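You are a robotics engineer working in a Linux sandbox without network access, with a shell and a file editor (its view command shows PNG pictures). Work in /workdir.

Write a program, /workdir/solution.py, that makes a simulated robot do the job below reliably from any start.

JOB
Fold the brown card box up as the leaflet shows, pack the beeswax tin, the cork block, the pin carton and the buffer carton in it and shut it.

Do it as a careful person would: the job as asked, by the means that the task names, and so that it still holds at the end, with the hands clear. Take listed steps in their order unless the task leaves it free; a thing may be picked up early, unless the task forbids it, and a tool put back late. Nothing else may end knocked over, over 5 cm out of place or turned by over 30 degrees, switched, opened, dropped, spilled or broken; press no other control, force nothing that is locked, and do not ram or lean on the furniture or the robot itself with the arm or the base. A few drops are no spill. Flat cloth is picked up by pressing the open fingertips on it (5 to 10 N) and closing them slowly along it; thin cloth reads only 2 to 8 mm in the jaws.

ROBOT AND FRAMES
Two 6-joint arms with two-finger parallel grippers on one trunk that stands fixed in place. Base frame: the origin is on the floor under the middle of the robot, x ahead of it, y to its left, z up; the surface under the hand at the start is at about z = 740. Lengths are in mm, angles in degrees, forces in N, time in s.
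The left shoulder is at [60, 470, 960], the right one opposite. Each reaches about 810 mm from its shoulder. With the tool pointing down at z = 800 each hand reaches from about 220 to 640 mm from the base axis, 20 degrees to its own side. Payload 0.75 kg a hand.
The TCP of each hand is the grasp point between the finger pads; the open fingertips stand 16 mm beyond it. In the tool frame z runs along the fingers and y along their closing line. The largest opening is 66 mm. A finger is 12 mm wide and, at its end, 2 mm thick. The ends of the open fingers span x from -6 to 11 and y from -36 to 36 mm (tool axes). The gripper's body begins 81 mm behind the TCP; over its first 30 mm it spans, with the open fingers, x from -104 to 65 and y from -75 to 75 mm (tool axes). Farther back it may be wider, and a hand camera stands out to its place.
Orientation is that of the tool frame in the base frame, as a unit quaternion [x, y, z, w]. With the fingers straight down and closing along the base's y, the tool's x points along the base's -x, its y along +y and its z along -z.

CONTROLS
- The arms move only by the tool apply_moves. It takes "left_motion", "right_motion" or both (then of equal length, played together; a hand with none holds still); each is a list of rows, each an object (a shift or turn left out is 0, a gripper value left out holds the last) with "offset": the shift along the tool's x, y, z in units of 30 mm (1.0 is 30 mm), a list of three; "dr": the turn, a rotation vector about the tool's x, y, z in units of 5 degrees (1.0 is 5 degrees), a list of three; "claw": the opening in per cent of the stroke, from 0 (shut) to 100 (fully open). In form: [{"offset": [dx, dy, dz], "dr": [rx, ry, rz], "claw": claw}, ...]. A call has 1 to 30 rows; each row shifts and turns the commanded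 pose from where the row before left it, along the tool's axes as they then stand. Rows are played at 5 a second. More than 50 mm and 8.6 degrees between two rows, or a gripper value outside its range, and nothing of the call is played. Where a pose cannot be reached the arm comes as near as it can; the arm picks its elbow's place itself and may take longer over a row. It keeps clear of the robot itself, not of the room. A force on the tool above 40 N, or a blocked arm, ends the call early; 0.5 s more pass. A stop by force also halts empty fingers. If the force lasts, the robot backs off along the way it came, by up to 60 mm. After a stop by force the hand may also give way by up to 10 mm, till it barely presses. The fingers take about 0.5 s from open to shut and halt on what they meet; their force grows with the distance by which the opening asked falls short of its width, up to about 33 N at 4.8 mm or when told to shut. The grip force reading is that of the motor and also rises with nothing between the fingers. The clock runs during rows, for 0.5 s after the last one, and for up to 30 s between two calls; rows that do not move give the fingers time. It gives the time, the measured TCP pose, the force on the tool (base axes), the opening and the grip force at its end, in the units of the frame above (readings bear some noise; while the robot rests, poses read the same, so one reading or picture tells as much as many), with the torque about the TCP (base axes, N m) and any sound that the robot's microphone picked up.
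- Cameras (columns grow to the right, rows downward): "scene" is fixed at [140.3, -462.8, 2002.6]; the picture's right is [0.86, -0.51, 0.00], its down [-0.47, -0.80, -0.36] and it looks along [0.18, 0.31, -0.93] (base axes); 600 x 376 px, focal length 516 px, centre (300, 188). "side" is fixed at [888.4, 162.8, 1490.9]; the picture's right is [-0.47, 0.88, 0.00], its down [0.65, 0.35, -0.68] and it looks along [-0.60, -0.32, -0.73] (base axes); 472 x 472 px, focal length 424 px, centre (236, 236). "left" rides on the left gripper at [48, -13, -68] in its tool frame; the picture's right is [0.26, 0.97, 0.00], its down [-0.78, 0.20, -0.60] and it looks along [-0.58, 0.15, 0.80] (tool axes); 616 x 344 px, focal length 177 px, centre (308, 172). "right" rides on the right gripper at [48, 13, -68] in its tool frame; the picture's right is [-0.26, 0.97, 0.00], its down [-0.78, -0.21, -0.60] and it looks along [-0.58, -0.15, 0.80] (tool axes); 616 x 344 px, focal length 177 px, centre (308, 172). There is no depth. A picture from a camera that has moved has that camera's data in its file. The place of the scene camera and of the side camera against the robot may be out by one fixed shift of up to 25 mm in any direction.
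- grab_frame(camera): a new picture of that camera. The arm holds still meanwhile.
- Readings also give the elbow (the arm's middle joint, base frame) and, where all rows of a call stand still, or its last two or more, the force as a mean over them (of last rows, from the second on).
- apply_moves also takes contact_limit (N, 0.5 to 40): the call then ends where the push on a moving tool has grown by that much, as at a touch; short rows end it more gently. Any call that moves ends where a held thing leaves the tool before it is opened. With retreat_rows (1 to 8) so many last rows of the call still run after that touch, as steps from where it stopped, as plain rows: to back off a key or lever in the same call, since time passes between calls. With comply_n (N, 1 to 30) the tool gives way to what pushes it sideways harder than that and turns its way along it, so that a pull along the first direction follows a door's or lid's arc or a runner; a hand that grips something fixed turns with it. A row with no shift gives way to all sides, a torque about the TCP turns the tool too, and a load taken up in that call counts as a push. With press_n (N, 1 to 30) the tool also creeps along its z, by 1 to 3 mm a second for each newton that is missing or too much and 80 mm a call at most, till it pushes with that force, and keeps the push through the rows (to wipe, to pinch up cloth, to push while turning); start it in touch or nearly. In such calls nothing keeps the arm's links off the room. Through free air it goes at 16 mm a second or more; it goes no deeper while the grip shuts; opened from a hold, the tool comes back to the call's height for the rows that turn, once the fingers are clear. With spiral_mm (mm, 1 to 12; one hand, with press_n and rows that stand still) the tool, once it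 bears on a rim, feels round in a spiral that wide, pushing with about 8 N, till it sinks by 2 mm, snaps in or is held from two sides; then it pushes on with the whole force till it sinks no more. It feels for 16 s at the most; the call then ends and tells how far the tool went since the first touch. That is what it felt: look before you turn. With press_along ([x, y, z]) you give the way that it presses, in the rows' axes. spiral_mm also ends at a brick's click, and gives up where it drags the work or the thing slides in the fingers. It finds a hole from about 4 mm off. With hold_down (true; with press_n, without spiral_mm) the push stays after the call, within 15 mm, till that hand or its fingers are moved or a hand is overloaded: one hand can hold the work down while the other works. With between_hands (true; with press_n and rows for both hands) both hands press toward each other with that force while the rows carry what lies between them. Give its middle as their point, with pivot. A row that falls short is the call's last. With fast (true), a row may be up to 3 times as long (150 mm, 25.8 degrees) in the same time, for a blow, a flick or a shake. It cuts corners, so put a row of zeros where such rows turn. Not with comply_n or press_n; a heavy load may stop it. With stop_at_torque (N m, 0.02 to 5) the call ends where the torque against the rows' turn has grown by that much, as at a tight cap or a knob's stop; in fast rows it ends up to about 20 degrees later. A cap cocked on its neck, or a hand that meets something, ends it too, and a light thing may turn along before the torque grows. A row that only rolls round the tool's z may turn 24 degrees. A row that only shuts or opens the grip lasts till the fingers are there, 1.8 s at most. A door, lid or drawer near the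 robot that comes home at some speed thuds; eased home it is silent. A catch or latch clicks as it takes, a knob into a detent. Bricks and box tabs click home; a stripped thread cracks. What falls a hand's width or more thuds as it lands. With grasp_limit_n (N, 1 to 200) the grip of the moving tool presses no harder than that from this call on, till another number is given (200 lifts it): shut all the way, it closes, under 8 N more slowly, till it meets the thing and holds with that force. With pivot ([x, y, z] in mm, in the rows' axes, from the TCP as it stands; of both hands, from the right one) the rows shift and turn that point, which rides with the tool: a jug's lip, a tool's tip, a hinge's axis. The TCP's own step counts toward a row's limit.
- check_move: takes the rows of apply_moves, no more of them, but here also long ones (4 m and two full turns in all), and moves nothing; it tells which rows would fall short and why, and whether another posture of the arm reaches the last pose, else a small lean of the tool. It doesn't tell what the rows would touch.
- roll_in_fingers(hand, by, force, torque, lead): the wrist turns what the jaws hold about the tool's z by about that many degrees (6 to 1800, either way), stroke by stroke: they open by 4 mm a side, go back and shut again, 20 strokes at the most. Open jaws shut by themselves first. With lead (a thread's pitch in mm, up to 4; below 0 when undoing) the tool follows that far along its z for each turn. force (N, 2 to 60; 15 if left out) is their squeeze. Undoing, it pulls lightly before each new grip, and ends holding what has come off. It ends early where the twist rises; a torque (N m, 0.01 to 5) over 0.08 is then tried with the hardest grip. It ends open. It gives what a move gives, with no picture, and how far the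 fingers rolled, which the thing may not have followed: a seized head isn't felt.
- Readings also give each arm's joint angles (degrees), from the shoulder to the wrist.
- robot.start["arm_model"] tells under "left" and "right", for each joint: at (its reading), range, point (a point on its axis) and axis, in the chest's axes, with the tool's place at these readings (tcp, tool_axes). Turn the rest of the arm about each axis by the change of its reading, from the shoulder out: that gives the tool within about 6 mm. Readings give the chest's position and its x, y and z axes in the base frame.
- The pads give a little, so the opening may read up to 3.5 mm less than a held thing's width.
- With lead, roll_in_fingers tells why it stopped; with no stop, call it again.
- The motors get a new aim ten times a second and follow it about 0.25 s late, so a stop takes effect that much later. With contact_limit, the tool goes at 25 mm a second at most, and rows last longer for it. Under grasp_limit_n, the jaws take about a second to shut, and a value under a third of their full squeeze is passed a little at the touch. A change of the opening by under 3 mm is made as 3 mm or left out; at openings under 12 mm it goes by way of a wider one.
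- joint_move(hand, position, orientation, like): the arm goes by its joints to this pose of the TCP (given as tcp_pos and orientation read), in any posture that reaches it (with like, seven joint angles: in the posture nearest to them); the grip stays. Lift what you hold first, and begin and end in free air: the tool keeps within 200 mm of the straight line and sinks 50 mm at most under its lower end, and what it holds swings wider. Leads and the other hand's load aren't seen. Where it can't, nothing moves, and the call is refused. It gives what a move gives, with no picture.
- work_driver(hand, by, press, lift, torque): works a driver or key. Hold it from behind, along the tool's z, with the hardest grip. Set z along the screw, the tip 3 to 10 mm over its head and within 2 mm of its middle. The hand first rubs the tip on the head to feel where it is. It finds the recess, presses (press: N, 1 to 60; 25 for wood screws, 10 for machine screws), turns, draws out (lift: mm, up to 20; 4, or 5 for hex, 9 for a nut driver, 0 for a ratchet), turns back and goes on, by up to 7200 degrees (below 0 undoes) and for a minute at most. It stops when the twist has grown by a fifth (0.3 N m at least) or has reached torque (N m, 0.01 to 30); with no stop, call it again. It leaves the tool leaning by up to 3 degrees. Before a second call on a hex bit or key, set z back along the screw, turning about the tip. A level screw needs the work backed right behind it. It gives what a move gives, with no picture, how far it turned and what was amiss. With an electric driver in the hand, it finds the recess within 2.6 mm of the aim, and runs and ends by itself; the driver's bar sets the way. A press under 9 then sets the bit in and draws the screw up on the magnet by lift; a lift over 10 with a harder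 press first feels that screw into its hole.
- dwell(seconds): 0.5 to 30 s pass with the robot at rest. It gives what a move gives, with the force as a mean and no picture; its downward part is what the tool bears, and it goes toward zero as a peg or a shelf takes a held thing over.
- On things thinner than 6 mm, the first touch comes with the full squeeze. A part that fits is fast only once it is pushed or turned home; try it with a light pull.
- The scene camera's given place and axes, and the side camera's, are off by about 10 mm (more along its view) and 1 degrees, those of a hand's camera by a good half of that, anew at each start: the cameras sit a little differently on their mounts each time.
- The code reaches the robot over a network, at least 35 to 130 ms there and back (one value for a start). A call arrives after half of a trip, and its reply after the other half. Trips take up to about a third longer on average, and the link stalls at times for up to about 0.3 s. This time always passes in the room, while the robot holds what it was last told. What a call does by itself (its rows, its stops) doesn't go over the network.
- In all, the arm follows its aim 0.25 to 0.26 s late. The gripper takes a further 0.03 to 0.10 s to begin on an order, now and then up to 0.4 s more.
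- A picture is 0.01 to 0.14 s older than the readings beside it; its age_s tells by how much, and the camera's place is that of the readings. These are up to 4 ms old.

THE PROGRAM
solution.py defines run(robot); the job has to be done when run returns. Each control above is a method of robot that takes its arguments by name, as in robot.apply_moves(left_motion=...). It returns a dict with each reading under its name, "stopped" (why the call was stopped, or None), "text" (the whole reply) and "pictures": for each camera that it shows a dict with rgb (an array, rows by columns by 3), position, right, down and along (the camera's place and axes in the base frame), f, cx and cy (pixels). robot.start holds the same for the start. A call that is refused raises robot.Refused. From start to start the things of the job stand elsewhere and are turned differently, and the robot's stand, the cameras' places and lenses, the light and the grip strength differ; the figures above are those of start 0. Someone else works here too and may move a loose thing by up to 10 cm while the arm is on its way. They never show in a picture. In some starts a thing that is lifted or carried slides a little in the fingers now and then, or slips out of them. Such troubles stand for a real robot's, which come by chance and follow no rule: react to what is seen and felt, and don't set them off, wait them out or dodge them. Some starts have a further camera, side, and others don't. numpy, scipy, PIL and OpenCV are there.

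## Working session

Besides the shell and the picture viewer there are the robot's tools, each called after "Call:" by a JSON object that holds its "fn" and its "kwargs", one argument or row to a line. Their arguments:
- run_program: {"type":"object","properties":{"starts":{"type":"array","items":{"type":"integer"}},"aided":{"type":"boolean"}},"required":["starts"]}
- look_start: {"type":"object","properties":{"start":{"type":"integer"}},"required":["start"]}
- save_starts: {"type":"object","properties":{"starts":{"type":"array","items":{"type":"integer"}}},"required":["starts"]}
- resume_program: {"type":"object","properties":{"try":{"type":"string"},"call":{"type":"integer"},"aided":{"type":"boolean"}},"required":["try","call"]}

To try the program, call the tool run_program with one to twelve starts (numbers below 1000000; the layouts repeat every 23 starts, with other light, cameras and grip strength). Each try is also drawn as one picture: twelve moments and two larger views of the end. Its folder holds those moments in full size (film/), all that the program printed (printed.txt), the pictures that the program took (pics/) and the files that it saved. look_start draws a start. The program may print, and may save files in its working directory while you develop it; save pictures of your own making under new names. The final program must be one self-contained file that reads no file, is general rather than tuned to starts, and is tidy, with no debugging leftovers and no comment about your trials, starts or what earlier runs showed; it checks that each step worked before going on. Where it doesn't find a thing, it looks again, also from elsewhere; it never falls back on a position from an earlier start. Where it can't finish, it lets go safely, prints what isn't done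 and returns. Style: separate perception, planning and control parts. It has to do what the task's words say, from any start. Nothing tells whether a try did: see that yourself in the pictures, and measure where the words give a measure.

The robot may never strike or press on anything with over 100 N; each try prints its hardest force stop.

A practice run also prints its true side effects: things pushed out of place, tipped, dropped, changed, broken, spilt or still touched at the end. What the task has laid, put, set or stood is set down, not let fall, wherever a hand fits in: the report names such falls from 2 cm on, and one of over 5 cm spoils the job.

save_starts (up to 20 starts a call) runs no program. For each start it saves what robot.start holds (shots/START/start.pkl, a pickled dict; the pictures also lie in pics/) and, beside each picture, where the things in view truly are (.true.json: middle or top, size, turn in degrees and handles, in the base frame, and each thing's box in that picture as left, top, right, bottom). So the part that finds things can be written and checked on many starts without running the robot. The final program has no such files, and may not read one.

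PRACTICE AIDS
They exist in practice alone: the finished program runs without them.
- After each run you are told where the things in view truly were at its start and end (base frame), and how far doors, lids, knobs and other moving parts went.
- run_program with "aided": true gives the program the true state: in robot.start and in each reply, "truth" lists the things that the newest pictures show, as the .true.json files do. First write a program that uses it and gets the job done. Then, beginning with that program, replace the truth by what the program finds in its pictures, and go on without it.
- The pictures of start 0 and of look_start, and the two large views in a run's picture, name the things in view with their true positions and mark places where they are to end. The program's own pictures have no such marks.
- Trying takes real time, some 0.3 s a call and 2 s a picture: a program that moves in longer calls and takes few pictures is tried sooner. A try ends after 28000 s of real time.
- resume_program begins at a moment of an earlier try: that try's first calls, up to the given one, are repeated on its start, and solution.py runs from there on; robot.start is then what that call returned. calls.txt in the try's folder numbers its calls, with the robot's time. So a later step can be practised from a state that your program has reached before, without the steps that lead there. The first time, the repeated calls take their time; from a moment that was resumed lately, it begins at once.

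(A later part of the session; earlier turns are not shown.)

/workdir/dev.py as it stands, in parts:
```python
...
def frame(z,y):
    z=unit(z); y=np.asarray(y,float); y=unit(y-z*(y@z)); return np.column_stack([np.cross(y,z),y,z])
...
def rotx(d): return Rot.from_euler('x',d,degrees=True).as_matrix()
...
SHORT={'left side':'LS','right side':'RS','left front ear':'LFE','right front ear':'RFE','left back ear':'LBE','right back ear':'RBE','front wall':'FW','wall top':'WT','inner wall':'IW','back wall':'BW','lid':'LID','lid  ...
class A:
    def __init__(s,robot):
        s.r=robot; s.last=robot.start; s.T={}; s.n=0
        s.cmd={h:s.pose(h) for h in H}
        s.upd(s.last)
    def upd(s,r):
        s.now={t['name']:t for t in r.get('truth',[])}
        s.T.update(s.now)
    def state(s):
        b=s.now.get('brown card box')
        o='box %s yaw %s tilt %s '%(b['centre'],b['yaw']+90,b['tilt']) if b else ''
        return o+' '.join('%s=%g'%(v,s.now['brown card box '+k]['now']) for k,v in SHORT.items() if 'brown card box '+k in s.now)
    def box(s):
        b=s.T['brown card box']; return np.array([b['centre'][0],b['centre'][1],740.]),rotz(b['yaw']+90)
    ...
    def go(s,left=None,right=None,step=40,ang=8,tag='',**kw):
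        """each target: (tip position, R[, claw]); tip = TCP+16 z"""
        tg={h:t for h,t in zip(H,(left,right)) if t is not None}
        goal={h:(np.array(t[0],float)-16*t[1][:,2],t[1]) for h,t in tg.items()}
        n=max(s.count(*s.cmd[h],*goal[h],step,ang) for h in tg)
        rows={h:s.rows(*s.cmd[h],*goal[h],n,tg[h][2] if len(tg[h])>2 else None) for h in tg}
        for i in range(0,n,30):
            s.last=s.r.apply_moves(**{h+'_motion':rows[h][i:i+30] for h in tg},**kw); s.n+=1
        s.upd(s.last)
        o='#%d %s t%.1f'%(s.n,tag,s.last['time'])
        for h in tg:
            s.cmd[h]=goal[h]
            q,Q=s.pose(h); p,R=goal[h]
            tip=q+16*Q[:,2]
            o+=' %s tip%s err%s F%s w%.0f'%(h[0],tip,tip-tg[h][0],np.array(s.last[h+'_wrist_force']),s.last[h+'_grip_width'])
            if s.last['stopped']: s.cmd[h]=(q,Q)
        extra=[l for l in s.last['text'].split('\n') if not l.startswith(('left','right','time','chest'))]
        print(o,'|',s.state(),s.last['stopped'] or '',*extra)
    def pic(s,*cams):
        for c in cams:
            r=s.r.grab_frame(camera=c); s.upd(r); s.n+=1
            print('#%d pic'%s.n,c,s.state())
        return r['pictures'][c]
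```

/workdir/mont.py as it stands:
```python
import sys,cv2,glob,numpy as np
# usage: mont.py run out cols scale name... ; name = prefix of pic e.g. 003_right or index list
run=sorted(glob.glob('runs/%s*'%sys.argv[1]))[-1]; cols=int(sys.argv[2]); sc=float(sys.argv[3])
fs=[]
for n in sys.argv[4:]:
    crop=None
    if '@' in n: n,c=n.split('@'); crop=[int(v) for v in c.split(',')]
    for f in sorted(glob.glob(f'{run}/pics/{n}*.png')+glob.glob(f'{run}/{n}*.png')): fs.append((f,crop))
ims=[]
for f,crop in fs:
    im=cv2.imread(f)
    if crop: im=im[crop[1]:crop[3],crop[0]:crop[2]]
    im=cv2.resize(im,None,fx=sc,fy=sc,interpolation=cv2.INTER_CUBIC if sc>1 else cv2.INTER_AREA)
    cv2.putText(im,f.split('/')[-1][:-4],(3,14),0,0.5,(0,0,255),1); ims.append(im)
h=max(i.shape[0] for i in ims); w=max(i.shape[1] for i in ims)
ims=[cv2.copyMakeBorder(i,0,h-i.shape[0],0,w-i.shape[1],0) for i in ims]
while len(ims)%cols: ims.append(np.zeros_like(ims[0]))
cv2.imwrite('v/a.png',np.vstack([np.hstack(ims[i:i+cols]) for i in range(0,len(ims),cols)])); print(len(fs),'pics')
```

View /workdir/v/a.png

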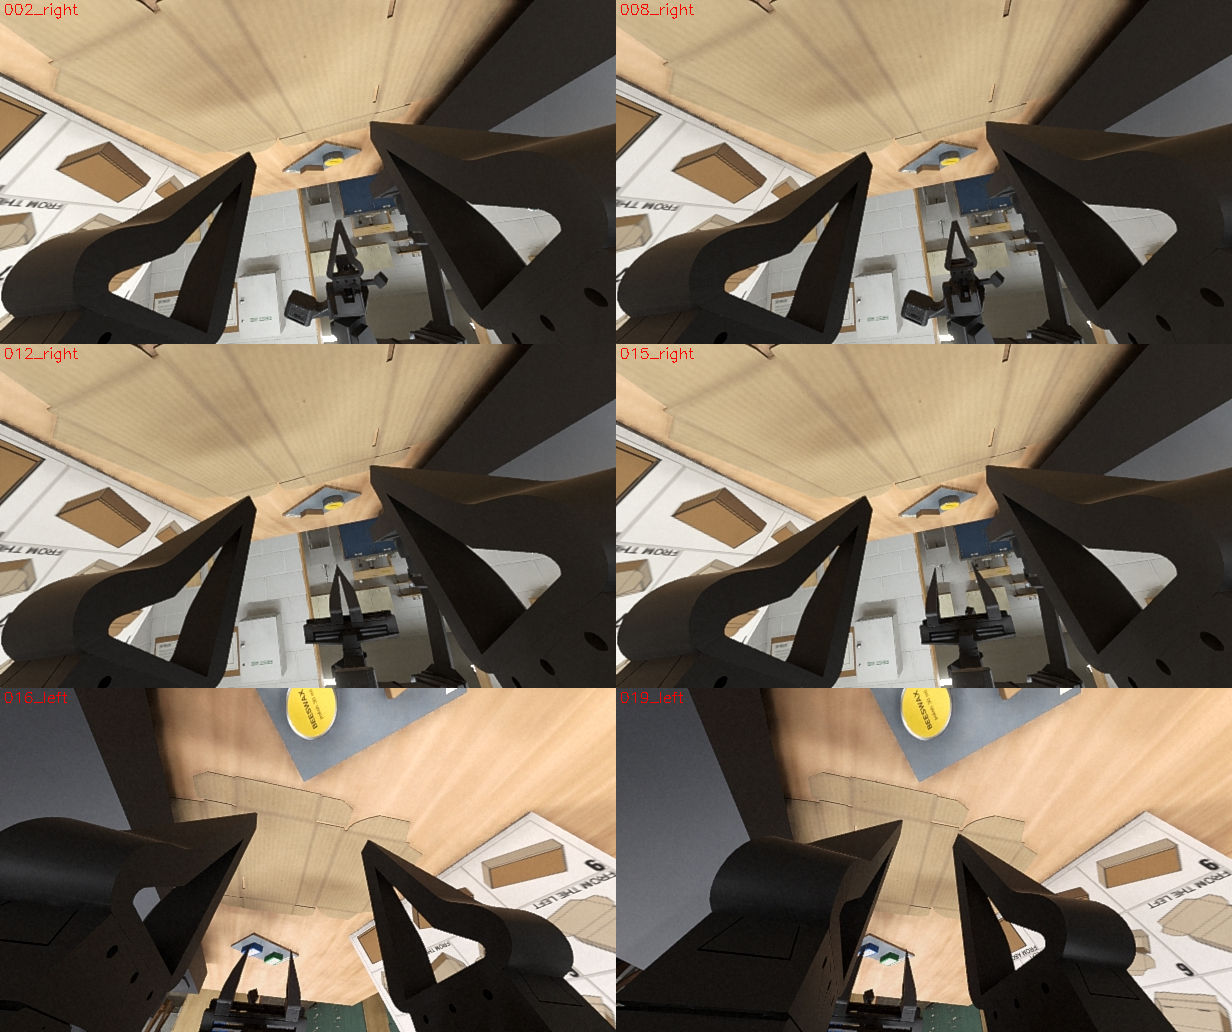

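View /workdir/runs/004_start18/film.png

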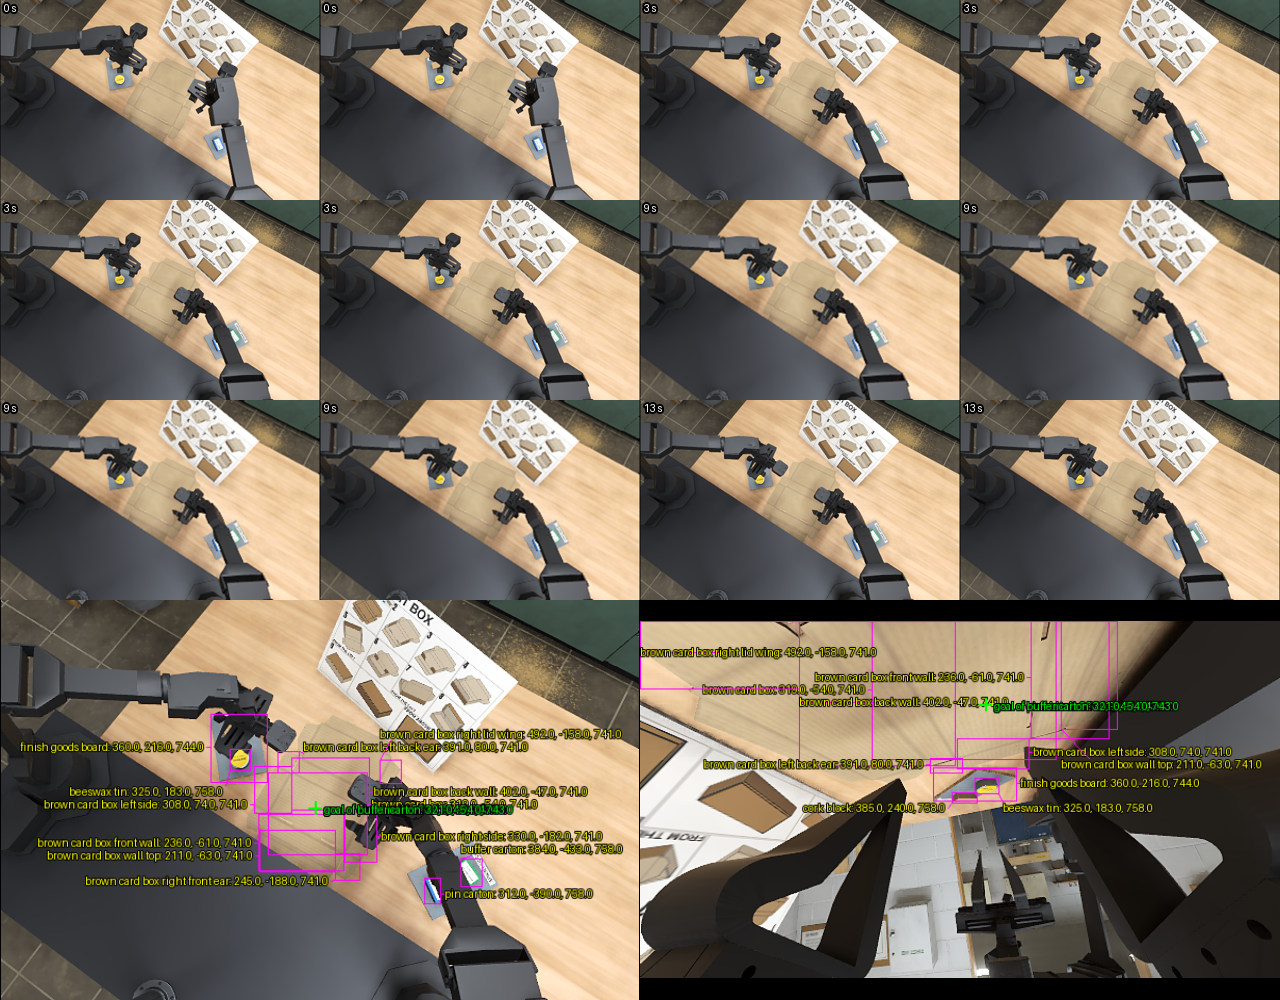

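```bash
cd /workdir; python3 - <<'E'
s=open('dev.py').read()
s=s.replace("class A:","""_log=open('log.txt','w')
def print(*a):
    _log.write(' '.join(str(x) for x in a)+'\\n'); _log.flush()
class A:""")
open('dev.py','w').write(s)
E
cat > L <<'E'
#!/bin/bash
d=$(ls -d /workdir/runs/${1:-}* | tail -1); cat $d/log.txt
E
chmod +x L
cat > solution.py <<'E'
import sys; sys.path.insert(0,'/workdir')
from dev import *
def run(robot):
    a=A(robot)
    c,B=a.box()
    P=lambda x,y,z: c+B@np.array([x,y,z],float)
    RL=B@frame([0,-0.5,-0.87],[0,1,0])
    RR=B@frame([0,0.64,-0.77],[0,1,0])
    a.go(left=(P(0,30,80),RL,0),right=(P(0,-165,80),RR,0))
    a.pic('scene')
    a.go(left=(P(0,30,20),RL,0),right=(P(0,-165,20),RR,0))
    for z in (12,8,4,0,-4,-8):
        a.go(left=(P(0,30,z),RL,0),right=(P(0,-165,z),RR,0),step=2)
    a.pic('right','left','side')
    a.go(right=(P(0,-165,-2),RR,0),step=2)
    for y in (-160,-155,-150,-146,-142):
        a.go(right=(P(0,y,-2),RR,0),step=2)
    a.pic('right')
    for z in (2,6,10,15):
        a.go(right=(P(0,-142,z),RR,0),step=2)
    a.pic('right','side')
E
```

```text
(no output)
```

Call:
{"fn": "run_program", "kwargs": {
  "starts": [18],
  "aided": true
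}}

```text
start 18: the program ran to its end; ended at 21 s after 25 calls; force stops 0; side effects: care box is still touched; picture: runs/005_start18/film.png
truly, at the start (base frame, mm): brown card box middle [319.0, -54.0, 741.0], turned -85.0 degrees; beeswax tin middle [325.0, 183.0, 758.0], turned 134.0 degrees; brown card box inside top [321.0, -54.0, 743.0], turned -85.0 degrees; cork block middle [385.0, 240.0, 758.0], turned 142.0 degrees; pin carton middle [312.0, -390.0, 758.0], turned 54.0 degrees; buffer carton middle [384.0, -433.0, 758.0], turned 65.0 degrees; brown card box left side middle [308.0, 74.0, 741.0], turned to 0.0 degrees (shut 90.0, open 0.0); brown card box left back ear middle [391.0, 80.0, 741.0], turned to 0.0 degrees (shut 90.0, open 0.0); brown card box left front ear middle [223.0, 67.0, 741.0], turned to -0.0 degrees (shut 90.0, open 0.0); finish goods board middle [360.0, 216.0, 744.0], turned 134.0 degrees; brown card box right side middle [330.0, -182.0, 741.0], turned to 0.0 degrees (shut 90.0, open 0.0); brown card box left lid wing middle [473.0, 77.0, 741.0], turned to 0.0 degrees (shut 90.0, open 0.0); brown card box back wall middle [402.0, -47.0, 741.0], turned to -0.0 degrees (shut 90.0, open 0.0); brown card box right back ear middle [412.0, -174.0, 741.0], turned to 0.0 degrees (shut 90.0, open 0.0); brown card box right front ear middle [245.0, -188.0, 741.0], turned to -0.0 degrees (shut 90.0, open 0.0); brown card box front wall middle [236.0, -61.0, 741.0], turned to -0.0 degrees (shut 90.0, open 0.0)
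truly, at the end (base frame, mm): brown card box middle [321.0, -50.0, 741.0], turned -85.0 degrees; beeswax tin middle [325.0, 183.0, 758.0], turned 134.0 degrees; brown card box inside top [322.0, -50.0, 743.0], turned -85.0 degrees; cork block middle [385.0, 240.0, 758.0], turned 142.0 degrees; pin carton middle [312.0, -390.0, 758.0], turned 54.0 degrees; buffer carton middle [384.0, -433.0, 758.0], turned 65.0 degrees; brown card box right side middle [331.0, -178.0, 742.0], turned to 0.0 degrees (shut 90.0, open 0.0); brown card box back wall middle [403.0, -43.0, 741.0], turned to 0.0 degrees (shut 90.0, open 0.0); brown card box right back ear middle [414.0, -171.0, 742.0], turned to 0.0 degrees (shut 90.0, open 0.0); brown card box right front ear middle [246.0, -185.0, 742.0], turned to 0.0 degrees (shut 90.0, open 0.0); brown card box left side middle [310.0, 77.0, 742.0], turned to 0.0 degrees (shut 90.0, open 0.0); brown card box front wall middle [238.0, -58.0, 741.0], turned to 0.0 degrees (shut 90.0, open 0.0); brown card box left back ear middle [392.0, 84.0, 742.0], turned to 0.0 degrees (shut 90.0, open 0.0); brown card box wall top middle [213.0, -60.0, 742.0], turned to -0.0 degrees (shut 90.0, open 0.0); brown card box left front ear middle [225.0, 70.0, 742.0], turned to -0.0 degrees (shut 90.0, open 0.0); brown card box inner wall middle [188.0, -62.0, 742.0], turned to -0.0 degrees (shut 90.0, open 0.0)
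truly, parts that move: brown card box left side turns from 90 (shut) to 0 (open) degrees: 0 at the start, 0 to 0 on the way, 0 at the end; brown card box left back ear turns from 90 (shut) to 0 (open) degrees: 0 at the start, 0 to 0 on the way, 0 at the end; brown card box left front ear turns from 90 (shut) to 0 (open) degrees: -0 at the start, -0 to -0 on the way, -0 at the end; brown card box right side turns from 90 (shut) to 0 (open) degrees: 0 at the start, 0 to 0 on the way, 0 at the end; brown card box left lid wing turns from 90 (shut) to 0 (open) degrees: 0 at the start, 0 to 0 on the way, 0 at the end; brown card box back wall turns from 90 (shut) to 0 (open) degrees: -0 at the start, -0 to -0 on the way, 0 at the end; brown card box right back ear turns from 90 (shut) to 0 (open) degrees: 0 at the start, 0 to 0 on the way, 0 at the end; brown card box right front ear turns from 90 (shut) to 0 (open) degrees: -0 at the start, -0 to -0 on the way, 0 at the end
```

```bash
cd /workdir; ./L | sed 's/RFE.*//' ; python3 mont.py 005 2 1 '01?_right' '02?_right' '01?_left'
```

```text
#1  t1.8 l tip[319.1 -22.5 829.6] err[2.7 1.6 9.6] F[ 0.3 -0.1  1.5] w0 r tip[ 335.4 -214.7  825.4] err[2.  3.7 5.4] F[-0.1 -0.2  1.6] w0 | box [319.0, -54.0, 741.0] yaw 5.0 tilt 0 LS=0 RS=0 LFE=-0 
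#2 pic scene box [319.0, -54.0, 741.0] yaw 5.0 tilt 0 LS=0 RS=0 LFE=-0 
#3  t2.9 l tip[319.4 -24.8 767.6] err[ 3.  -0.7  7.6] F[0.1 0.7 1.3] w0 r tip[ 333.4 -215.   764.6] err[-0.   3.4  4.6] F[-1.7  0.3  1.6] w0 | box [319.0, -54.0, 741.0] yaw 5.0 tilt 0 LS=0 RS=0 LFE=-0 
#4  t4.2 l tip[319.5 -25.7 759. ] err[ 3.1 -1.5  7. ] F[ 1.4 -0.4  1.2] w0 r tip[ 332.6 -216.1  755.7] err[-0.8  2.3  3.7] F[-1.9 -0.9  1.2] w0 | box [319.0, -54.0, 741.0] yaw 5.0 tilt 0 LS=0 RS=0 LFE=-0 
#5  t5.2 l tip[318.9 -24.5 752.5] err[ 2.5 -0.4  4.5] F[-1.1  1.3  1.9] w0 r tip[ 332.2 -216.4  752. ] err[-1.2  2.   4. ] F[-1.8 -0.9  3. ] w0 | box [319.0, -54.0, 741.0] yaw 5.0 tilt 0 LS=0 RS=0 LFE=-0 
#6  t6.2 l tip[318.7 -24.6 749.5] err[ 2.3 -0.5  5.5] F[-0.8  0.8  1.2] w0 r tip[ 332.5 -216.2  747.8] err[-0.8  2.2  3.8] F[-2.3 -1.1  1.2] w0 | box [319.0, -54.0, 741.0] yaw 5.0 tilt 0 LS=0 RS=0 LFE=-0 
#7  t7.2 l tip[318.3 -24.6 745.7] err[ 1.9 -0.5  5.7] F[ 0.2 -0.2  2.6] w0 r tip[ 332.3 -216.3  743.3] err[-1.1  2.1  3.3] F[-1.2 -2.4  1.8] w0 | box [319.0, -54.0, 741.0] yaw 5.0 tilt 0 LS=0 RS=0 LFE=-0 
#8  t8.2 l tip[318.  -24.1 741.1] err[1.6 0.  5.1] F[-1.5  1.5  2.3] w0 r tip[ 332.6 -216.3  740.3] err[-0.7  2.1  4.3] F[-1.9 -1.   2.1] w0 | box [319.0, -54.0, 741.0] yaw 5.0 tilt 0 LS=0 RS=0 LFE=-0 
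#9  t9.2 l tip[317.9 -24.3 738.9] err[ 1.5 -0.2  6.9] F[-3.1  4.1  5. ] w0 r tip[ 332.  -216.7  736.1] err[-1.4  1.7  4.1] F[-3.6 -2.2  5.8] w0 | box [319.0, -54.0, 741.0] yaw 5.0 tilt 0 LS=0 RS=0 LFE=0 
#10 pic right box [319.0, -54.0, 741.0] yaw 5.0 tilt 0 LS=0 RS=0 LFE=0 
#11 pic left box [319.0, -54.0, 741.0] yaw 5.0 tilt 0 LS=0 RS=0 LFE=0 
#12 pic side box [319.0, -54.0, 741.0] yaw 5.0 tilt 0 LS=0 RS=0 LFE=0 
#13  t10.7 r tip[ 331.8 -216.9  736.2] err[-1.6  1.5 -1.8] F[ 0.   1.4 -0.6] w0 | box [319.0, -55.0, 741.0] yaw 5.0 tilt 0 LS=0 RS=0 LFE=-0 
#14  t11.8 r tip[ 331.9 -216.8  736.2] err[-1.1 -3.4 -1.8] F[-1.3 -4.1  3. ] w0 | box [320.0, -55.0, 741.0] yaw 5.0 tilt 0 LS=0 RS=0 LFE=-0 
#15  t13.0 r tip[ 331.2 -210.4  736.7] err[-1.3 -2.  -1.3] F[-0.7 -2.6  0. ] w0 | box [320.0, -55.0, 741.0] yaw 5.0 tilt 0 LS=0 RS=0 LFE=0 
#16  t14.2 r tip[ 334.5 -209.7  736.9] err[ 2.4 -6.2 -1.1] F[-0.4 -4.7  0.2] w0 | box [320.0, -55.0, 741.0] yaw 5.0 tilt 0 LS=0 RS=0 LFE=0 
#17  t15.4 r tip[ 337.  -209.4  736.7] err[ 5.3 -9.9 -1.3] F[-1.1 -7.2  1. ] w0 | box [320.0, -55.0, 741.0] yaw 5.0 tilt 0 LS=0 RS=0 LFE=0 
#18  t16.6 r tip[ 338.6 -207.5  736.9] err[  7.3 -12.1  -1.1] F[-1.5 -8.9  1.2] w0 | box [320.0, -53.0, 741.0] yaw 5.0 tilt 0 LS=0 RS=0 LFE=0 
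#19 pic right box [320.0, -53.0, 741.0] yaw 5.0 tilt 0 LS=0 RS=0 LFE=0 
#20  t17.7 r tip[ 337.5 -206.   737.1] err[  6.1 -10.6  -4.9] F[ 0.7 -6.9 -2.9] w0 | box [320.0, -51.0, 741.0] yaw 5.0 tilt 0 LS=0 RS=0 LFE=-0 
#21  t18.7 r tip[ 329.7 -196.3  740.4] err[-1.7 -0.9 -5.6] F[ 1.3  0.9 -2.1] w0 | box [320.0, -50.0, 741.0] yaw 5.0 tilt 0 LS=0 RS=0 LFE=0 
#22  t19.7 r tip[ 330.7 -195.6  744.6] err[-0.7 -0.1 -5.4] F[ 2.   1.5 -3.7] w0 | box [320.0, -50.0, 741.0] yaw 5.0 tilt 0 LS=0 RS=0 LFE=0 
#23  t20.9 r tip[ 330.5 -195.2  749.8] err[-0.8  0.2 -5.2] F[ 0.7  0.2 -2.7] w0 | box [321.0, -50.0, 741.0] yaw 5.0 tilt 0 LS=0 RS=0 LFE=-0 
#24 pic right box [321.0, -50.0, 741.0] yaw 5.0 tilt 0 LS=0 RS=0 LFE=-0 
#25 pic side box [321.0, -50.0, 741.0] yaw 5.0 tilt 0 LS=0 RS=0 LFE=-0 
4 pics
```

View /workdir/v/a.png

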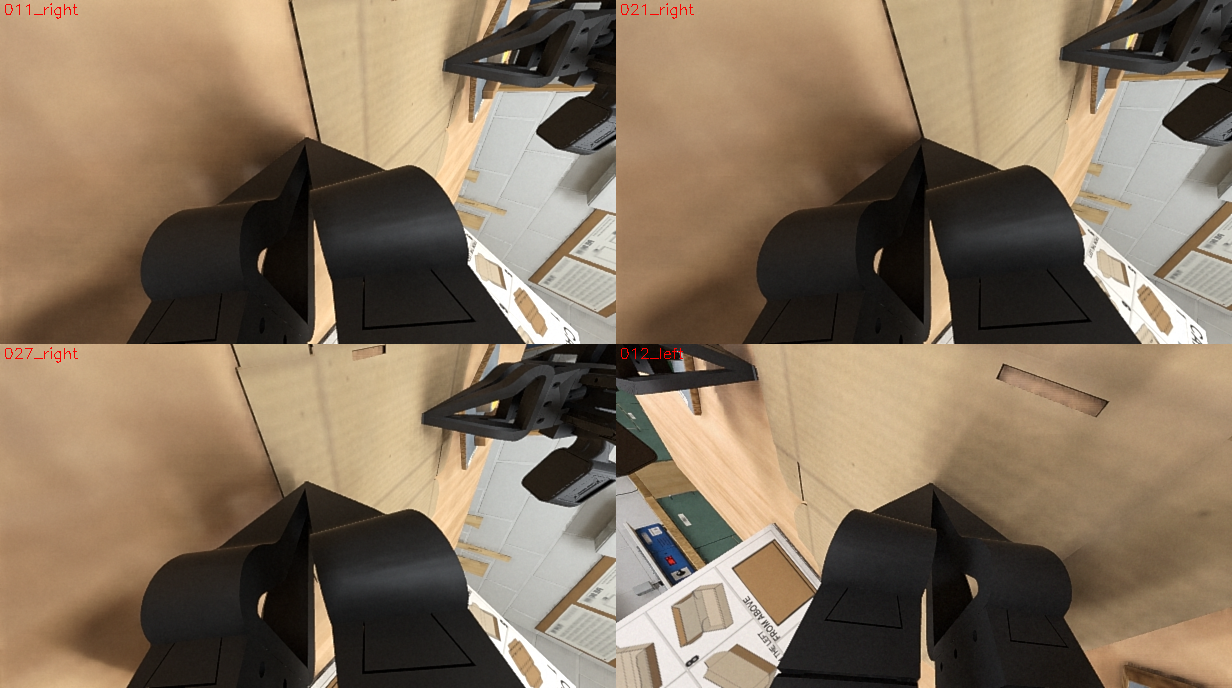

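```bash
cd /workdir; cat > solution.py <<'E'
import sys; sys.path.insert(0,'/workdir')
from dev import *
def run(robot):
    a=A(robot)
    c,B=a.box()
    P=lambda x,y,z: c+B@np.array([x,y,z],float)
    T=lambda t: B@rotx(t)@D     # positive: fingers point to +y
    RL=T(-40)
    a.go(left=(P(0,10,80),RL,0),right=(P(0,-165,80),T(12),0))
    a.pic('scene')
    a.go(left=(P(0,10,15),RL,0),right=(P(0,-168,15),T(12),0))
    a.go(left=(P(0,10,-20),RL,0),right=(P(0,-168,-8),T(12),0),step=5)
    a.go(right=(P(0,-168,-3),T(12),0),step=2)
    for y in (-160,-152,-145):
        a.go(right=(P(0,y,-3),T(12),0),step=2)
    a.pic('right')
    for y,z in ((-145,2),(-145,6),(-144,10),(-143,15),(-140,22)):
        a.go(right=(P(0,y,z),T(12),0),step=2)
    a.pic('right')
    for y,z in ((-132,26),(-122,30),(-110,32),(-100,32)):
        a.go(right=(P(0,y,z),T(12),0),step=3)
    a.pic('right')
    a.go(right=(P(0,-165,30),T(12),0),step=5)
    a.go(right=(P(0,-165,30),T(12),0),step=5)
    a.pic('right')
E
```

```text
(no output)
```

Call:
{"fn": "run_program", "kwargs": {
  "starts": [18],
  "aided": true
}}

```text
start 18: the program ran to its end; ended at 26 s after 23 calls; force stops 0; side effects: care box is still touched; picture: runs/006_start18/film.png
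truly, at the start (base frame, mm): brown card box middle [319.0, -54.0, 741.0], turned -85.0 degrees; beeswax tin middle [325.0, 183.0, 758.0], turned 134.0 degrees; brown card box inside top [321.0, -54.0, 743.0], turned -85.0 degrees; cork block middle [385.0, 240.0, 758.0], turned 142.0 degrees; pin carton middle [312.0, -390.0, 758.0], turned 54.0 degrees; buffer carton middle [384.0, -433.0, 758.0], turned 65.0 degrees; brown card box left side middle [308.0, 74.0, 741.0], turned to 0.0 degrees (shut 90.0, open 0.0); brown card box left back ear middle [391.0, 80.0, 741.0], turned to 0.0 degrees (shut 90.0, open 0.0); brown card box left front ear middle [223.0, 67.0, 741.0], turned to -0.0 degrees (shut 90.0, open 0.0); finish goods board middle [360.0, 216.0, 744.0], turned 134.0 degrees; brown card box right side middle [330.0, -182.0, 741.0], turned to 0.0 degrees (shut 90.0, open 0.0); brown card box left lid wing middle [473.0, 77.0, 741.0], turned to 0.0 degrees (shut 90.0, open 0.0); brown card box back wall middle [402.0, -47.0, 741.0], turned to -0.0 degrees (shut 90.0, open 0.0); brown card box right back ear middle [412.0, -174.0, 741.0], turned to 0.0 degrees (shut 90.0, open 0.0); brown card box right front ear middle [245.0, -188.0, 741.0], turned to -0.0 degrees (shut 90.0, open 0.0); brown card box front wall middle [236.0, -61.0, 741.0], turned to -0.0 degrees (shut 90.0, open 0.0)
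truly, at the end (base frame, mm): brown card box middle [325.0, -64.0, 741.0], turned -85.0 degrees; beeswax tin middle [325.0, 183.0, 758.0], turned 134.0 degrees; brown card box inside top [327.0, -64.0, 743.0], turned -85.0 degrees; cork block middle [385.0, 240.0, 758.0], turned 142.0 degrees; pin carton middle [312.0, -390.0, 758.0], turned 54.0 degrees; buffer carton middle [384.0, -433.0, 758.0], turned 65.0 degrees; brown card box right side middle [336.0, -192.0, 741.0], turned to 0.0 degrees (shut 90.0, open 0.0); brown card box back wall middle [408.0, -57.0, 741.0], turned to 0.1 degrees (shut 90.0, open 0.0); brown card box right front ear middle [251.0, -199.0, 742.0], turned to -0.0 degrees (shut 90.0, open 0.0); brown card box front wall middle [242.0, -71.0, 742.0], turned to 0.0 degrees (shut 90.0, open 0.0); brown card box left side middle [314.0, 64.0, 742.0], turned to 0.1 degrees (shut 90.0, open 0.0); brown card box right back ear middle [418.0, -184.0, 742.0], turned to 0.1 degrees (shut 90.0, open 0.0); brown card box left back ear middle [396.0, 71.0, 742.0], turned to 0.2 degrees (shut 90.0, open 0.0); brown card box wall top middle [217.0, -73.0, 742.0], turned to 0.0 degrees (shut 90.0, open 0.0); brown card box left front ear middle [229.0, 56.0, 742.0], turned to -0.0 degrees (shut 90.0, open 0.0); brown card box inner wall middle [193.0, -76.0, 742.0], turned to 0.0 degrees (shut 90.0, open 0.0)
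truly, parts that move: brown card box left side turns from 90 (shut) to 0 (open) degrees: 0 at the start, 0 to 0.1 on the way, 0.1 at the end; brown card box left back ear turns from 90 (shut) to 0 (open) degrees: 0 at the start, 0 to 0.2 on the way, 0.2 at the end; brown card box left front ear turns from 90 (shut) to 0 (open) degrees: -0 at the start, -0 to -0 on the way, -0 at the end; brown card box right side turns from 90 (shut) to 0 (open) degrees: 0 at the start, 0 to 7.3 on the way, 0 at the end; brown card box left lid wing turns from 90 (shut) to 0 (open) degrees: 0 at the start, 0 to 0 on the way, 0 at the end; brown card box back wall turns from 90 (shut) to 0 (open) degrees: -0 at the start, -0 to 0.1 on the way, 0.1 at the end; brown card box right back ear turns from 90 (shut) to 0 (open) degrees: 0 at the start, 0 to 0.1 on the way, 0.1 at the end; brown card box right front ear turns from 90 (shut) to 0 (open) degrees: -0 at the start, -0 to -0 on the way, -0 at the end
```

```bash
cd /workdir; ./L | sed 's/LFE.*//' ; python3 mont.py 006 2 1 '00[1-9]_right' '01?_right' '02?_right'
```

```text
#1  t1.8 l tip[320.1 -43.  829.4] err[1.9 1.1 9.4] F[0.4 0.  1.4] w0 r tip[ 335.1 -215.1  825.2] err[1.7 3.3 5.2] F[-0.4  0.   1.7] w0 | box [319.0, -54.0, 741.0] yaw 5.0 tilt 0 LS=0 RS=0 
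#2 pic scene box [319.0, -54.0, 741.0] yaw 5.0 tilt 0 LS=0 RS=0 
#3  t2.9 l tip[319.3 -42.8 760.7] err[1.1 1.2 5.7] F[-0.9  2.4  1.9] w0 r tip[ 335.3 -218.2  759.8] err[1.7 3.2 4.8] F[-0.6  1.   1.5] w0 | box [319.0, -54.0, 741.0] yaw 5.0 tilt 0 LS=0 RS=0 
#4  t4.9 l tip[324.1 -53.  743.2] err[ 6.  -8.9 23.2] F[-3.1  8.4 19.1] w0 r tip[ 335.7 -219.4  739.5] err[2.1 2.  7.5] F[-3.3 -4.  10.9] w0 | box [324.0, -63.0, 741.0] yaw 5.0 tilt 0 LS=0.1 RS=0.1 
#5  t6.0 r tip[ 335.7 -219.4  739.6] err[2.  2.  2.6] F[-3.  -1.8  8.6] w0 | box [324.0, -63.0, 741.0] yaw 5.0 tilt 0 LS=0.1 RS=0.1 
#6  t7.4 r tip[ 334.9 -214.7  739.9] err[ 1.9 -1.3  2.9] F[-2.3 -1.2  1.3] w0 | box [324.0, -63.0, 741.0] yaw 5.0 tilt 0 LS=0.1 RS=0.1 
#7  t8.8 r tip[ 335.4 -214.2  739.3] err[ 3.1 -8.8  2.3] F[-7.1 -9.4  8.8] w0 | box [324.0, -63.0, 741.0] yaw 5.0 tilt 0 LS=0.1 RS=0 
#8  t10.2 r tip[ 335.7 -214.   739.1] err[  4.1 -15.6   2.1] F[-11.  -19.5  21.1] w0 | box [324.0, -63.0, 741.0] yaw 5.0 tilt 0 LS=0.1 RS=0 
#9 pic right box [324.0, -63.0, 741.0] yaw 5.0 tilt 0 LS=0.1 RS=0 
#10  t11.5 r tip[ 335.6 -214.   739.3] err[  3.9 -15.5  -2.7] F[ -5.9 -13.3   5.1] w0 | box [325.0, -63.0, 741.0] yaw 5.0 tilt 0 LS=0.1 RS=0.1 
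#11  t12.5 r tip[ 335.6 -213.9  739.4] err[  3.9 -15.5  -6.6] F[-1.6 -9.  -1.9] w0 | box [325.0, -63.0, 741.0] yaw 5.0 tilt 0 LS=0.1 RS=0.2 
#12  t13.7 r tip[ 335.6 -213.9  740.5] err[  4.  -16.4  -9.5] F[ 1.5 -7.3 -3.5] w0 | box [325.0, -63.0, 741.0] yaw 5.0 tilt 0 LS=0.1 RS=1.4 
#13  t14.9 r tip[ 335.5 -213.5  744.9] err[  4.  -17.1 -10.1] F[ 1.4 -6.8 -4.5] w0 | box [325.0, -63.0, 741.0] yaw 5.0 tilt 0 LS=0.1 RS=7.3 
#14  t16.3 r tip[ 328.5 -197.5  755. ] err[-2.7 -4.  -7. ] F[ 0.5 -0.6 -3. ] w0 | box [325.0, -63.0, 741.0] yaw 5.0 tilt 0 LS=0.1 RS=0 
#15 pic right box [325.0, -63.0, 741.0] yaw 5.0 tilt 0 LS=0.1 RS=0 
#16  t17.5 r tip[ 328.3 -190.   759. ] err[-2.2 -4.5 -7. ] F[ 0.1  0.  -2.8] w0 | box [325.0, -64.0, 741.0] yaw 5.0 tilt 0 LS=0.1 RS=0 
#17  t18.9 r tip[ 328.1 -180.1  764. ] err[-1.5 -4.6 -6. ] F[-0.2 -0.1 -1.9] w0 | box [325.0, -64.0, 741.0] yaw 5.0 tilt 0 LS=0.1 RS=0 
#18  t20.5 r tip[ 328.9 -166.3  770.4] err[ 0.3 -2.7 -1.6] F[-1.9 -1.8 -0.1] w0 | box [325.0, -64.0, 741.0] yaw 5.0 tilt 0 LS=0.1 RS=0 
#19  t21.9 r tip[ 329.5 -155.4  773.6] err[ 1.8 -1.8  1.6] F[-2.3 -2.9 -0.1] w0 | box [325.0, -64.0, 741.0] yaw 5.0 tilt 0 LS=0.1 RS=0 
#20 pic right box [325.0, -64.0, 741.0] yaw 5.0 tilt 0 LS=0.1 RS=0 
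#21  t25.4 r tip[ 331.9 -218.1  766.9] err[-1.5  0.3 -3.1] F[ 3.   2.4 -2.2] w0 | box [325.0, -64.0, 741.0] yaw 5.0 tilt 0 LS=0.1 RS=0 
#22  t26.2 r tip[ 331.8 -218.2  766.9] err[-1.6  0.2 -3.1] F[ 3.5  2.1 -1.8] w0 | box [325.0, -64.0, 741.0] yaw 5.0 tilt 0 LS=0.1 RS=0 
#23 pic right box [325.0, -64.0, 741.0] yaw 5.0 tilt 0 LS=0.1 RS=0 
4 pics
```

View /workdir/v/a.png

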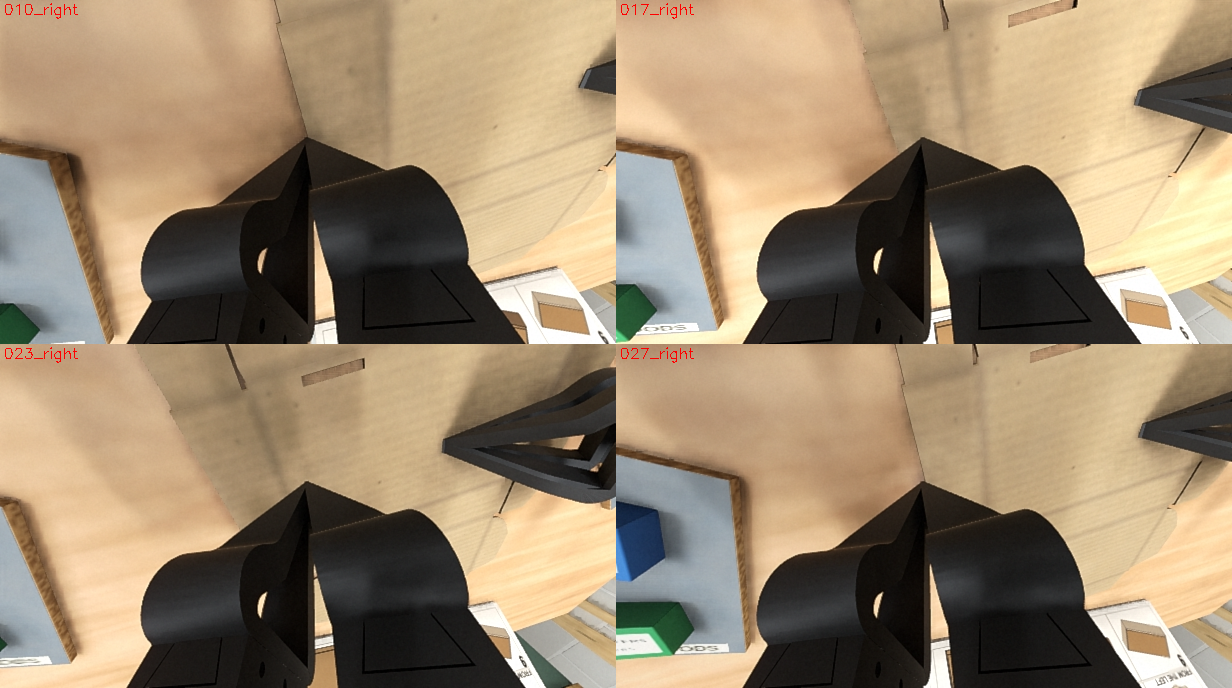

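```bash
cd /workdir; python3 - <<'E'
s=open('dev.py').read()
s=s.replace("""        extra=[l""","""        s.rec.append(dict(tag=tag,cmd={h:goal[h] for h in tg},r={k:v for k,v in s.last.items() if k not in('pictures','text')})); pickle.dump((s.r.start['arm_model'],s.rec),open('rec.pkl','wb'))
        extra=[l""")
s=s.replace("s.n=0\n","s.n=0; s.rec=[]\n")
s=s.replace("if 'brown card box '+k in s.now)","if 'brown card box '+k in s.now and abs(s.now['brown card box '+k]['now'])>0.4)")
s=s.replace("o='box %s yaw %s tilt %s '%(b['centre'],b['yaw']+90,b['tilt']) if b else ''","o='box %g,%g,%g y%g t%g '%(*b['centre'],b['yaw']+90,b['tilt']) if b else ''")
open('dev.py','w').write(s)
E
cat > solution.py <<'E'
import sys; sys.path.insert(0,'/workdir')
from dev import *
def run(robot):
    a=A(robot)
    c,B=a.box()
    P=lambda x,y,z: c+B@np.array([x,y,z],float)
    T=lambda t: B@rotx(t)@D     # positive: fingers point to +y
    RL=T(-40)
    a.go(left=(P(0,40,80),RL,0),right=(P(0,-165,80),T(12),100))
    a.pic('scene')
    a.go(left=(P(0,40,15),RL,0))
    a.go(left=(P(-3,47,-20),RL,0),step=5)
    for t in (6,20,35):
        c,B=a.box()
        R=T(t)
        F=lambda y,z:(P(0,y,z)+33*R[:,1],R,100)
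        a.go(right=F(-168,40),tag='tilt %d'%t)
        a.go(right=F(-168,12))
        a.go(right=F(-168,-6),step=4)
        a.go(right=F(-152,-3),step=3)
        a.go(right=F(-140,-3),step=3)
        a.pic('right')
        for y,z in ((-140,8),(-139,14),(-137,22),(-132,30),(-122,40)):
            a.go(right=F(y,z),step=4)
        a.pic('right')
        a.go(right=F(-168,40),step=10)
E
```

```text
(no output)
```

Call:
{"fn": "run_program", "kwargs": {
  "starts": [18],
  "aided": true
}}

```text
start 18: the program ran to its end; ended at 49 s after 43 calls; force stops 0; side effects: care box is still touched; picture: runs/007_start18/film.png
truly, at the start (base frame, mm): brown card box middle [319.0, -54.0, 741.0], turned -85.0 degrees; beeswax tin middle [325.0, 183.0, 758.0], turned 134.0 degrees; brown card box inside top [321.0, -54.0, 743.0], turned -85.0 degrees; cork block middle [385.0, 240.0, 758.0], turned 142.0 degrees; pin carton middle [312.0, -390.0, 758.0], turned 54.0 degrees; buffer carton middle [384.0, -433.0, 758.0], turned 65.0 degrees; brown card box left side middle [308.0, 74.0, 741.0], turned to 0.0 degrees (shut 90.0, open 0.0); brown card box left back ear middle [391.0, 80.0, 741.0], turned to 0.0 degrees (shut 90.0, open 0.0); brown card box left front ear middle [223.0, 67.0, 741.0], turned to -0.0 degrees (shut 90.0, open 0.0); finish goods board middle [360.0, 216.0, 744.0], turned 134.0 degrees; brown card box right side middle [330.0, -182.0, 741.0], turned to 0.0 degrees (shut 90.0, open 0.0); brown card box left lid wing middle [473.0, 77.0, 741.0], turned to 0.0 degrees (shut 90.0, open 0.0); brown card box back wall middle [402.0, -47.0, 741.0], turned to -0.0 degrees (shut 90.0, open 0.0); brown card box right back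 ear middle [412.0, -174.0, 741.0], turned to 0.0 degrees (shut 90.0, open 0.0); brown card box right front ear middle [245.0, -188.0, 741.0], turned to -0.0 degrees (shut 90.0, open 0.0); brown card box front wall middle [236.0, -61.0, 741.0], turned to -0.0 degrees (shut 90.0, open 0.0)
truly, at the end (base frame, mm): brown card box middle [321.0, -59.0, 741.0], turned -85.0 degrees; beeswax tin middle [325.0, 183.0, 758.0], turned 134.0 degrees; brown card box inside top [323.0, -59.0, 743.0], turned -85.0 degrees; cork block middle [385.0, 240.0, 758.0], turned 142.0 degrees; pin carton middle [312.0, -390.0, 758.0], turned 54.0 degrees; buffer carton middle [384.0, -433.0, 758.0], turned 65.0 degrees; brown card box right side middle [331.0, -184.0, 751.0], turned to 27.4 degrees (shut 90.0, open 0.0); brown card box left side middle [311.0, 69.0, 742.0], turned to 0.1 degrees (shut 90.0, open 0.0); brown card box back wall middle [404.0, -52.0, 741.0], turned to 0.1 degrees (shut 90.0, open 0.0); brown card box left back ear middle [393.0, 75.0, 742.0], turned to 0.1 degrees (shut 90.0, open 0.0); brown card box right back ear middle [414.0, -177.0, 751.0], turned to 0.1 degrees (shut 90.0, open 0.0); brown card box right front ear middle [246.0, -191.0, 751.0], turned to -0.0 degrees (shut 90.0, open 0.0); brown card box front wall middle [238.0, -65.0, 742.0], turned to 0.0 degrees (shut 90.0, open 0.0); brown card box left front ear middle [226.0, 62.0, 742.0], turned to 0.0 degrees (shut 90.0, open 0.0); brown card box wall top middle [213.0, -68.0, 742.0], turned to -0.0 degrees (shut 90.0, open 0.0); brown card box inner wall middle [189.0, -69.0, 742.0], turned to -0.0 degrees (shut 90.0, open 0.0)
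truly, parts that move: brown card box left side turns from 90 (shut) to 0 (open) degrees: 0 at the start, 0 to 0.1 on the way, 0.1 at the end; brown card box left back ear turns from 90 (shut) to 0 (open) degrees: 0 at the start, 0 to 0.1 on the way, 0.1 at the end; brown card box left front ear turns from 90 (shut) to 0 (open) degrees: -0 at the start, -0 to -0 on the way, 0 at the end; brown card box right side turns from 90 (shut) to 0 (open) degrees: 0 at the start, 0 to 60.2 on the way, 27.4 at the end; brown card box left lid wing turns from 90 (shut) to 0 (open) degrees: 0 at the start, 0 to 0 on the way, 0 at the end; brown card box back wall turns from 90 (shut) to 0 (open) degrees: -0 at the start, -0 to 0.1 on the way, 0.1 at the end; brown card box right back ear turns from 90 (shut) to 0 (open) degrees: 0 at the start, 0 to 0.1 on the way, 0.1 at the end; brown card box right front ear turns from 90 (shut) to 0 (open) degrees: -0 at the start, -0 to -0 on the way, -0 at the end
```

```bash
cd /workdir; ./L ; python3 mont.py 007 2 1 '00[1-9]_right' '0[1-9]?_right'
```

```text
#1  t1.8 l tip[317.8 -13.1 828.9] err[2.3 1.  8.9] F[0.3 0.1 1.2] w0 r tip[ 335.  -215.1  824.9] err[1.6 3.3 4.9] F[-0.4  0.   1.7] w66 | box 319,-54,741 y5 t0  
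#2 pic scene box 319,-54,741 y5 t0 
#3  t3.1 l tip[317.2 -13.7 760.6] err[1.7 0.5 5.6] F[-0.9  2.4  1.8] w0 | box 319,-54,741 y5 t0  
#4  t5.2 l tip[319.3 -18.9 745.4] err[  7.4 -11.4  25.4] F[-2.9  8.  21. ] w0 | box 321,-58,741 y5 t0  
#5 tilt 6 t6.2 r tip[ 331.2 -192.8  783.7] err[-1.5 -0.1  0.2] F[-2.7 -1.9  1.7] w66 | box 321,-58,741 y5 t0  
#6  t7.0 r tip[ 335.1 -191.1  759.3] err[2.3 1.6 3.8] F[-0.1 -0.5  2.1] w66 | box 321,-58,741 y5 t0  
#7  t8.6 r tip[ 335.4 -191.1  743. ] err[2.6 1.6 5.5] F[-1.2 -1.7  7.2] w66 | box 321,-58,741 y5 t0  
#8  t10.4 r tip[ 337.5 -188.1  742.5] err[  6.1 -11.4   2. ] F[-4.  -9.8  7.6] w66 | box 321,-58,741 y5 t0  
#9  t12.0 r tip[ 334.  -172.6  742.4] err[ 3.6 -7.8  1.9] F[-5.6 -9.7  8.2] w66 | box 321,-58,741 y5 t0  
#10 pic right box 321,-58,741 y5 t0 
#11  t13.3 r tip[ 332.4 -172.7  743.1] err[ 2.1 -7.9 -8.4] F[ 0.7 -1.9 -3.2] w66 | box 321,-58,741 y5 t0 RS=1.1 
#12  t14.3 r tip[ 328.4 -168.3  748.3] err[-1.8 -4.5 -9.2] F[-0.1  0.5 -2.7] w66 | box 321,-58,741 y5 t0 RS=1.3 
#13  t15.5 r tip[ 328.5 -166.9  756.2] err[-1.6 -5.1 -9.3] F[-0.2  0.7 -2.2] w66 | box 321,-58,741 y5 t0 RS=1.3 
#14  t16.6 r tip[ 328.6 -161.2  764.7] err[-1.1 -4.4 -8.8] F[-0.2 -0.2 -3.2] w66 | box 321,-58,741 y5 t0 RS=1.3 
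#15  t18.0 r tip[ 327.1 -151.7  774.3] err[-1.7 -4.8 -9.2] F[ 1.1 -0.3 -1.9] w66 | box 321,-58,741 y5 t0 RS=1.3 
#16 pic right box 321,-58,741 y5 t0 RS=1.3
#17  t19.7 r tip[ 331.9 -193.3  778.8] err[-0.8 -0.7 -4.7] F[ 2.6  2.9 -1.7] w66 | box 321,-58,741 y5 t0 RS=1.3 
#18 tilt 20 t20.7 r tip[ 332.4 -194.7  786.7] err[-0.6 -0.2 -4.6] F[ 3.   2.  -2.2] w66 | box 321,-58,741 y5 t0 RS=1.3 
#19  t21.5 r tip[ 335.2 -192.2  768.2] err[2.2 2.3 4.9] F[1.  0.  1.9] w66 | box 321,-58,741 y5 t0 RS=1.3 
#20  t23.1 r tip[ 334.8 -192.4  751. ] err[1.9 2.  5.7] F[-3.8 -4.  10.8] w66 | box 321,-58,741 y5 t0 RS=1.3 
#21  t24.9 r tip[ 336.7 -191.4  750.7] err[  5.2 -12.9   2.5] F[ -9.4 -15.9  17. ] w66 | box 321,-58,741 y5 t0 RS=1.3 
#22  t26.5 r tip[ 339.7 -181.2  750.8] err[  9.2 -14.6   2.6] F[ -4.6 -13.3  13.5] w66 | box 321,-58,741 y5 t0 RS=1.2 
#23 pic right box 321,-58,741 y5 t0 RS=1.2
#24  t27.8 r tip[ 336.5 -177.6  751.2] err[  6.  -11.1  -8.1] F[ 1.8 -2.3 -4.1] w66 | box 321,-58,741 y5 t0 RS=2.6 
#25  t28.7 r tip[ 335.9 -177.1  756.7] err[  5.5 -11.5  -8.6] F[ 3.1 -3.  -5.6] w66 | box 321,-58,741 y5 t0 RS=9.8 
#26  t29.9 r tip[ 335.2 -175.4  763.2] err[  5.  -11.9 -10.1] F[ 2.2 -4.4 -5.9] w66 | box 321,-58,741 y5 t0 RS=18.6 
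#27  t31.1 r tip[ 335.  -172.3  770.6] err[  5.2 -13.7 -10.7] F[ 2.9 -5.1 -5.5] w66 | box 321,-58,741 y5 t0 RS=29.1 
#28  t32.5 r tip[ 334.  -161.5  782.3] err[  5.  -12.9  -9. ] F[ 1.1 -5.  -1.7] w66 | box 321,-58,741 y5 t0 RS=50.9 
#29 pic right box 321,-58,741 y5 t0 RS=51
#30  t34.2 r tip[ 332.9 -192.1  787.3] err[-0.   2.3 -3.9] F[ 2.5  2.7 -1.9] w66 | box 321,-58,741 y5 t0 RS=21.6 
#31 tilt 35 t35.2 r tip[ 334.9 -196.9  796.7] err[ 1.6  1.5 -2.2] F[ 2.6  1.8 -1.4] w66 | box 321,-59,741 y5 t0 RS=21.6 
#32  t36.0 r tip[ 335.5 -195.5  774.8] err[2.2 2.9 3.9] F[ 0.2 -0.4  2.5] w66 | box 321,-59,741 y5 t0 RS=21.6 
#33  t37.6 r tip[ 335.1 -195.9  757.2] err[1.8 2.5 4.3] F[-2.2 -3.2  5.6] w66 | box 321,-59,741 y5 t0 RS=21.6 
#34  t39.4 r tip[ 337.6 -194.6  756.9] err[  5.7 -12.1   1. ] F[ -7.  -15.1  14.7] w66 | box 321,-59,741 y5 t0 RS=21.6 
#35  t41.0 r tip[ 331.  -172.4  758.4] err[ 0.1 -1.9  2.5] F[-1.8 -2.7  2.2] w66 | box 321,-59,741 y5 t0 RS=21.7 
#36 pic right box 321,-59,741 y5 t0 RS=21.7
#37  t42.2 r tip[ 328.3 -172.7  760.6] err[-2.6 -2.2 -6.3] F[ 0.2  0.2 -3.4] w66 | box 321,-59,741 y5 t0 RS=23.4 
#38  t43.2 r tip[ 328.6 -172.9  765.9] err[-2.2 -3.4 -7.1] F[ 0.7 -0.4 -4.7] w66 | box 321,-59,741 y5 t0 RS=28.5 
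#39  t44.4 r tip[ 328.2 -171.7  772.4] err[-2.4 -4.1 -8.6] F[ 1.2  0.  -5.3] w66 | box 321,-59,741 y5 t0 RS=36.2 
#40  t45.6 r tip[ 328.1 -167.9  779.3] err[-2.1 -5.3 -9.7] F[ 1.2 -0.2 -5.4] w66 | box 321,-59,741 y5 t0 RS=46.2 
#41  t47.0 r tip[ 327.5 -161.1  786.3] err[ -1.8  -8.5 -12.6] F[-0.5 -1.6 -7.6] w66 | box 321,-59,741 y5 t0 RS=59.7 
#42 pic right box 321,-59,741 y5 t0 RS=60.2
#43  t48.7 r tip[ 333.4 -194.9  796.7] err[ 0.1  3.5 -2.3] F[ 2.3  2.4 -1.9] w66 | box 321,-59,741 y5 t0 RS=27.4 
6 pics
```

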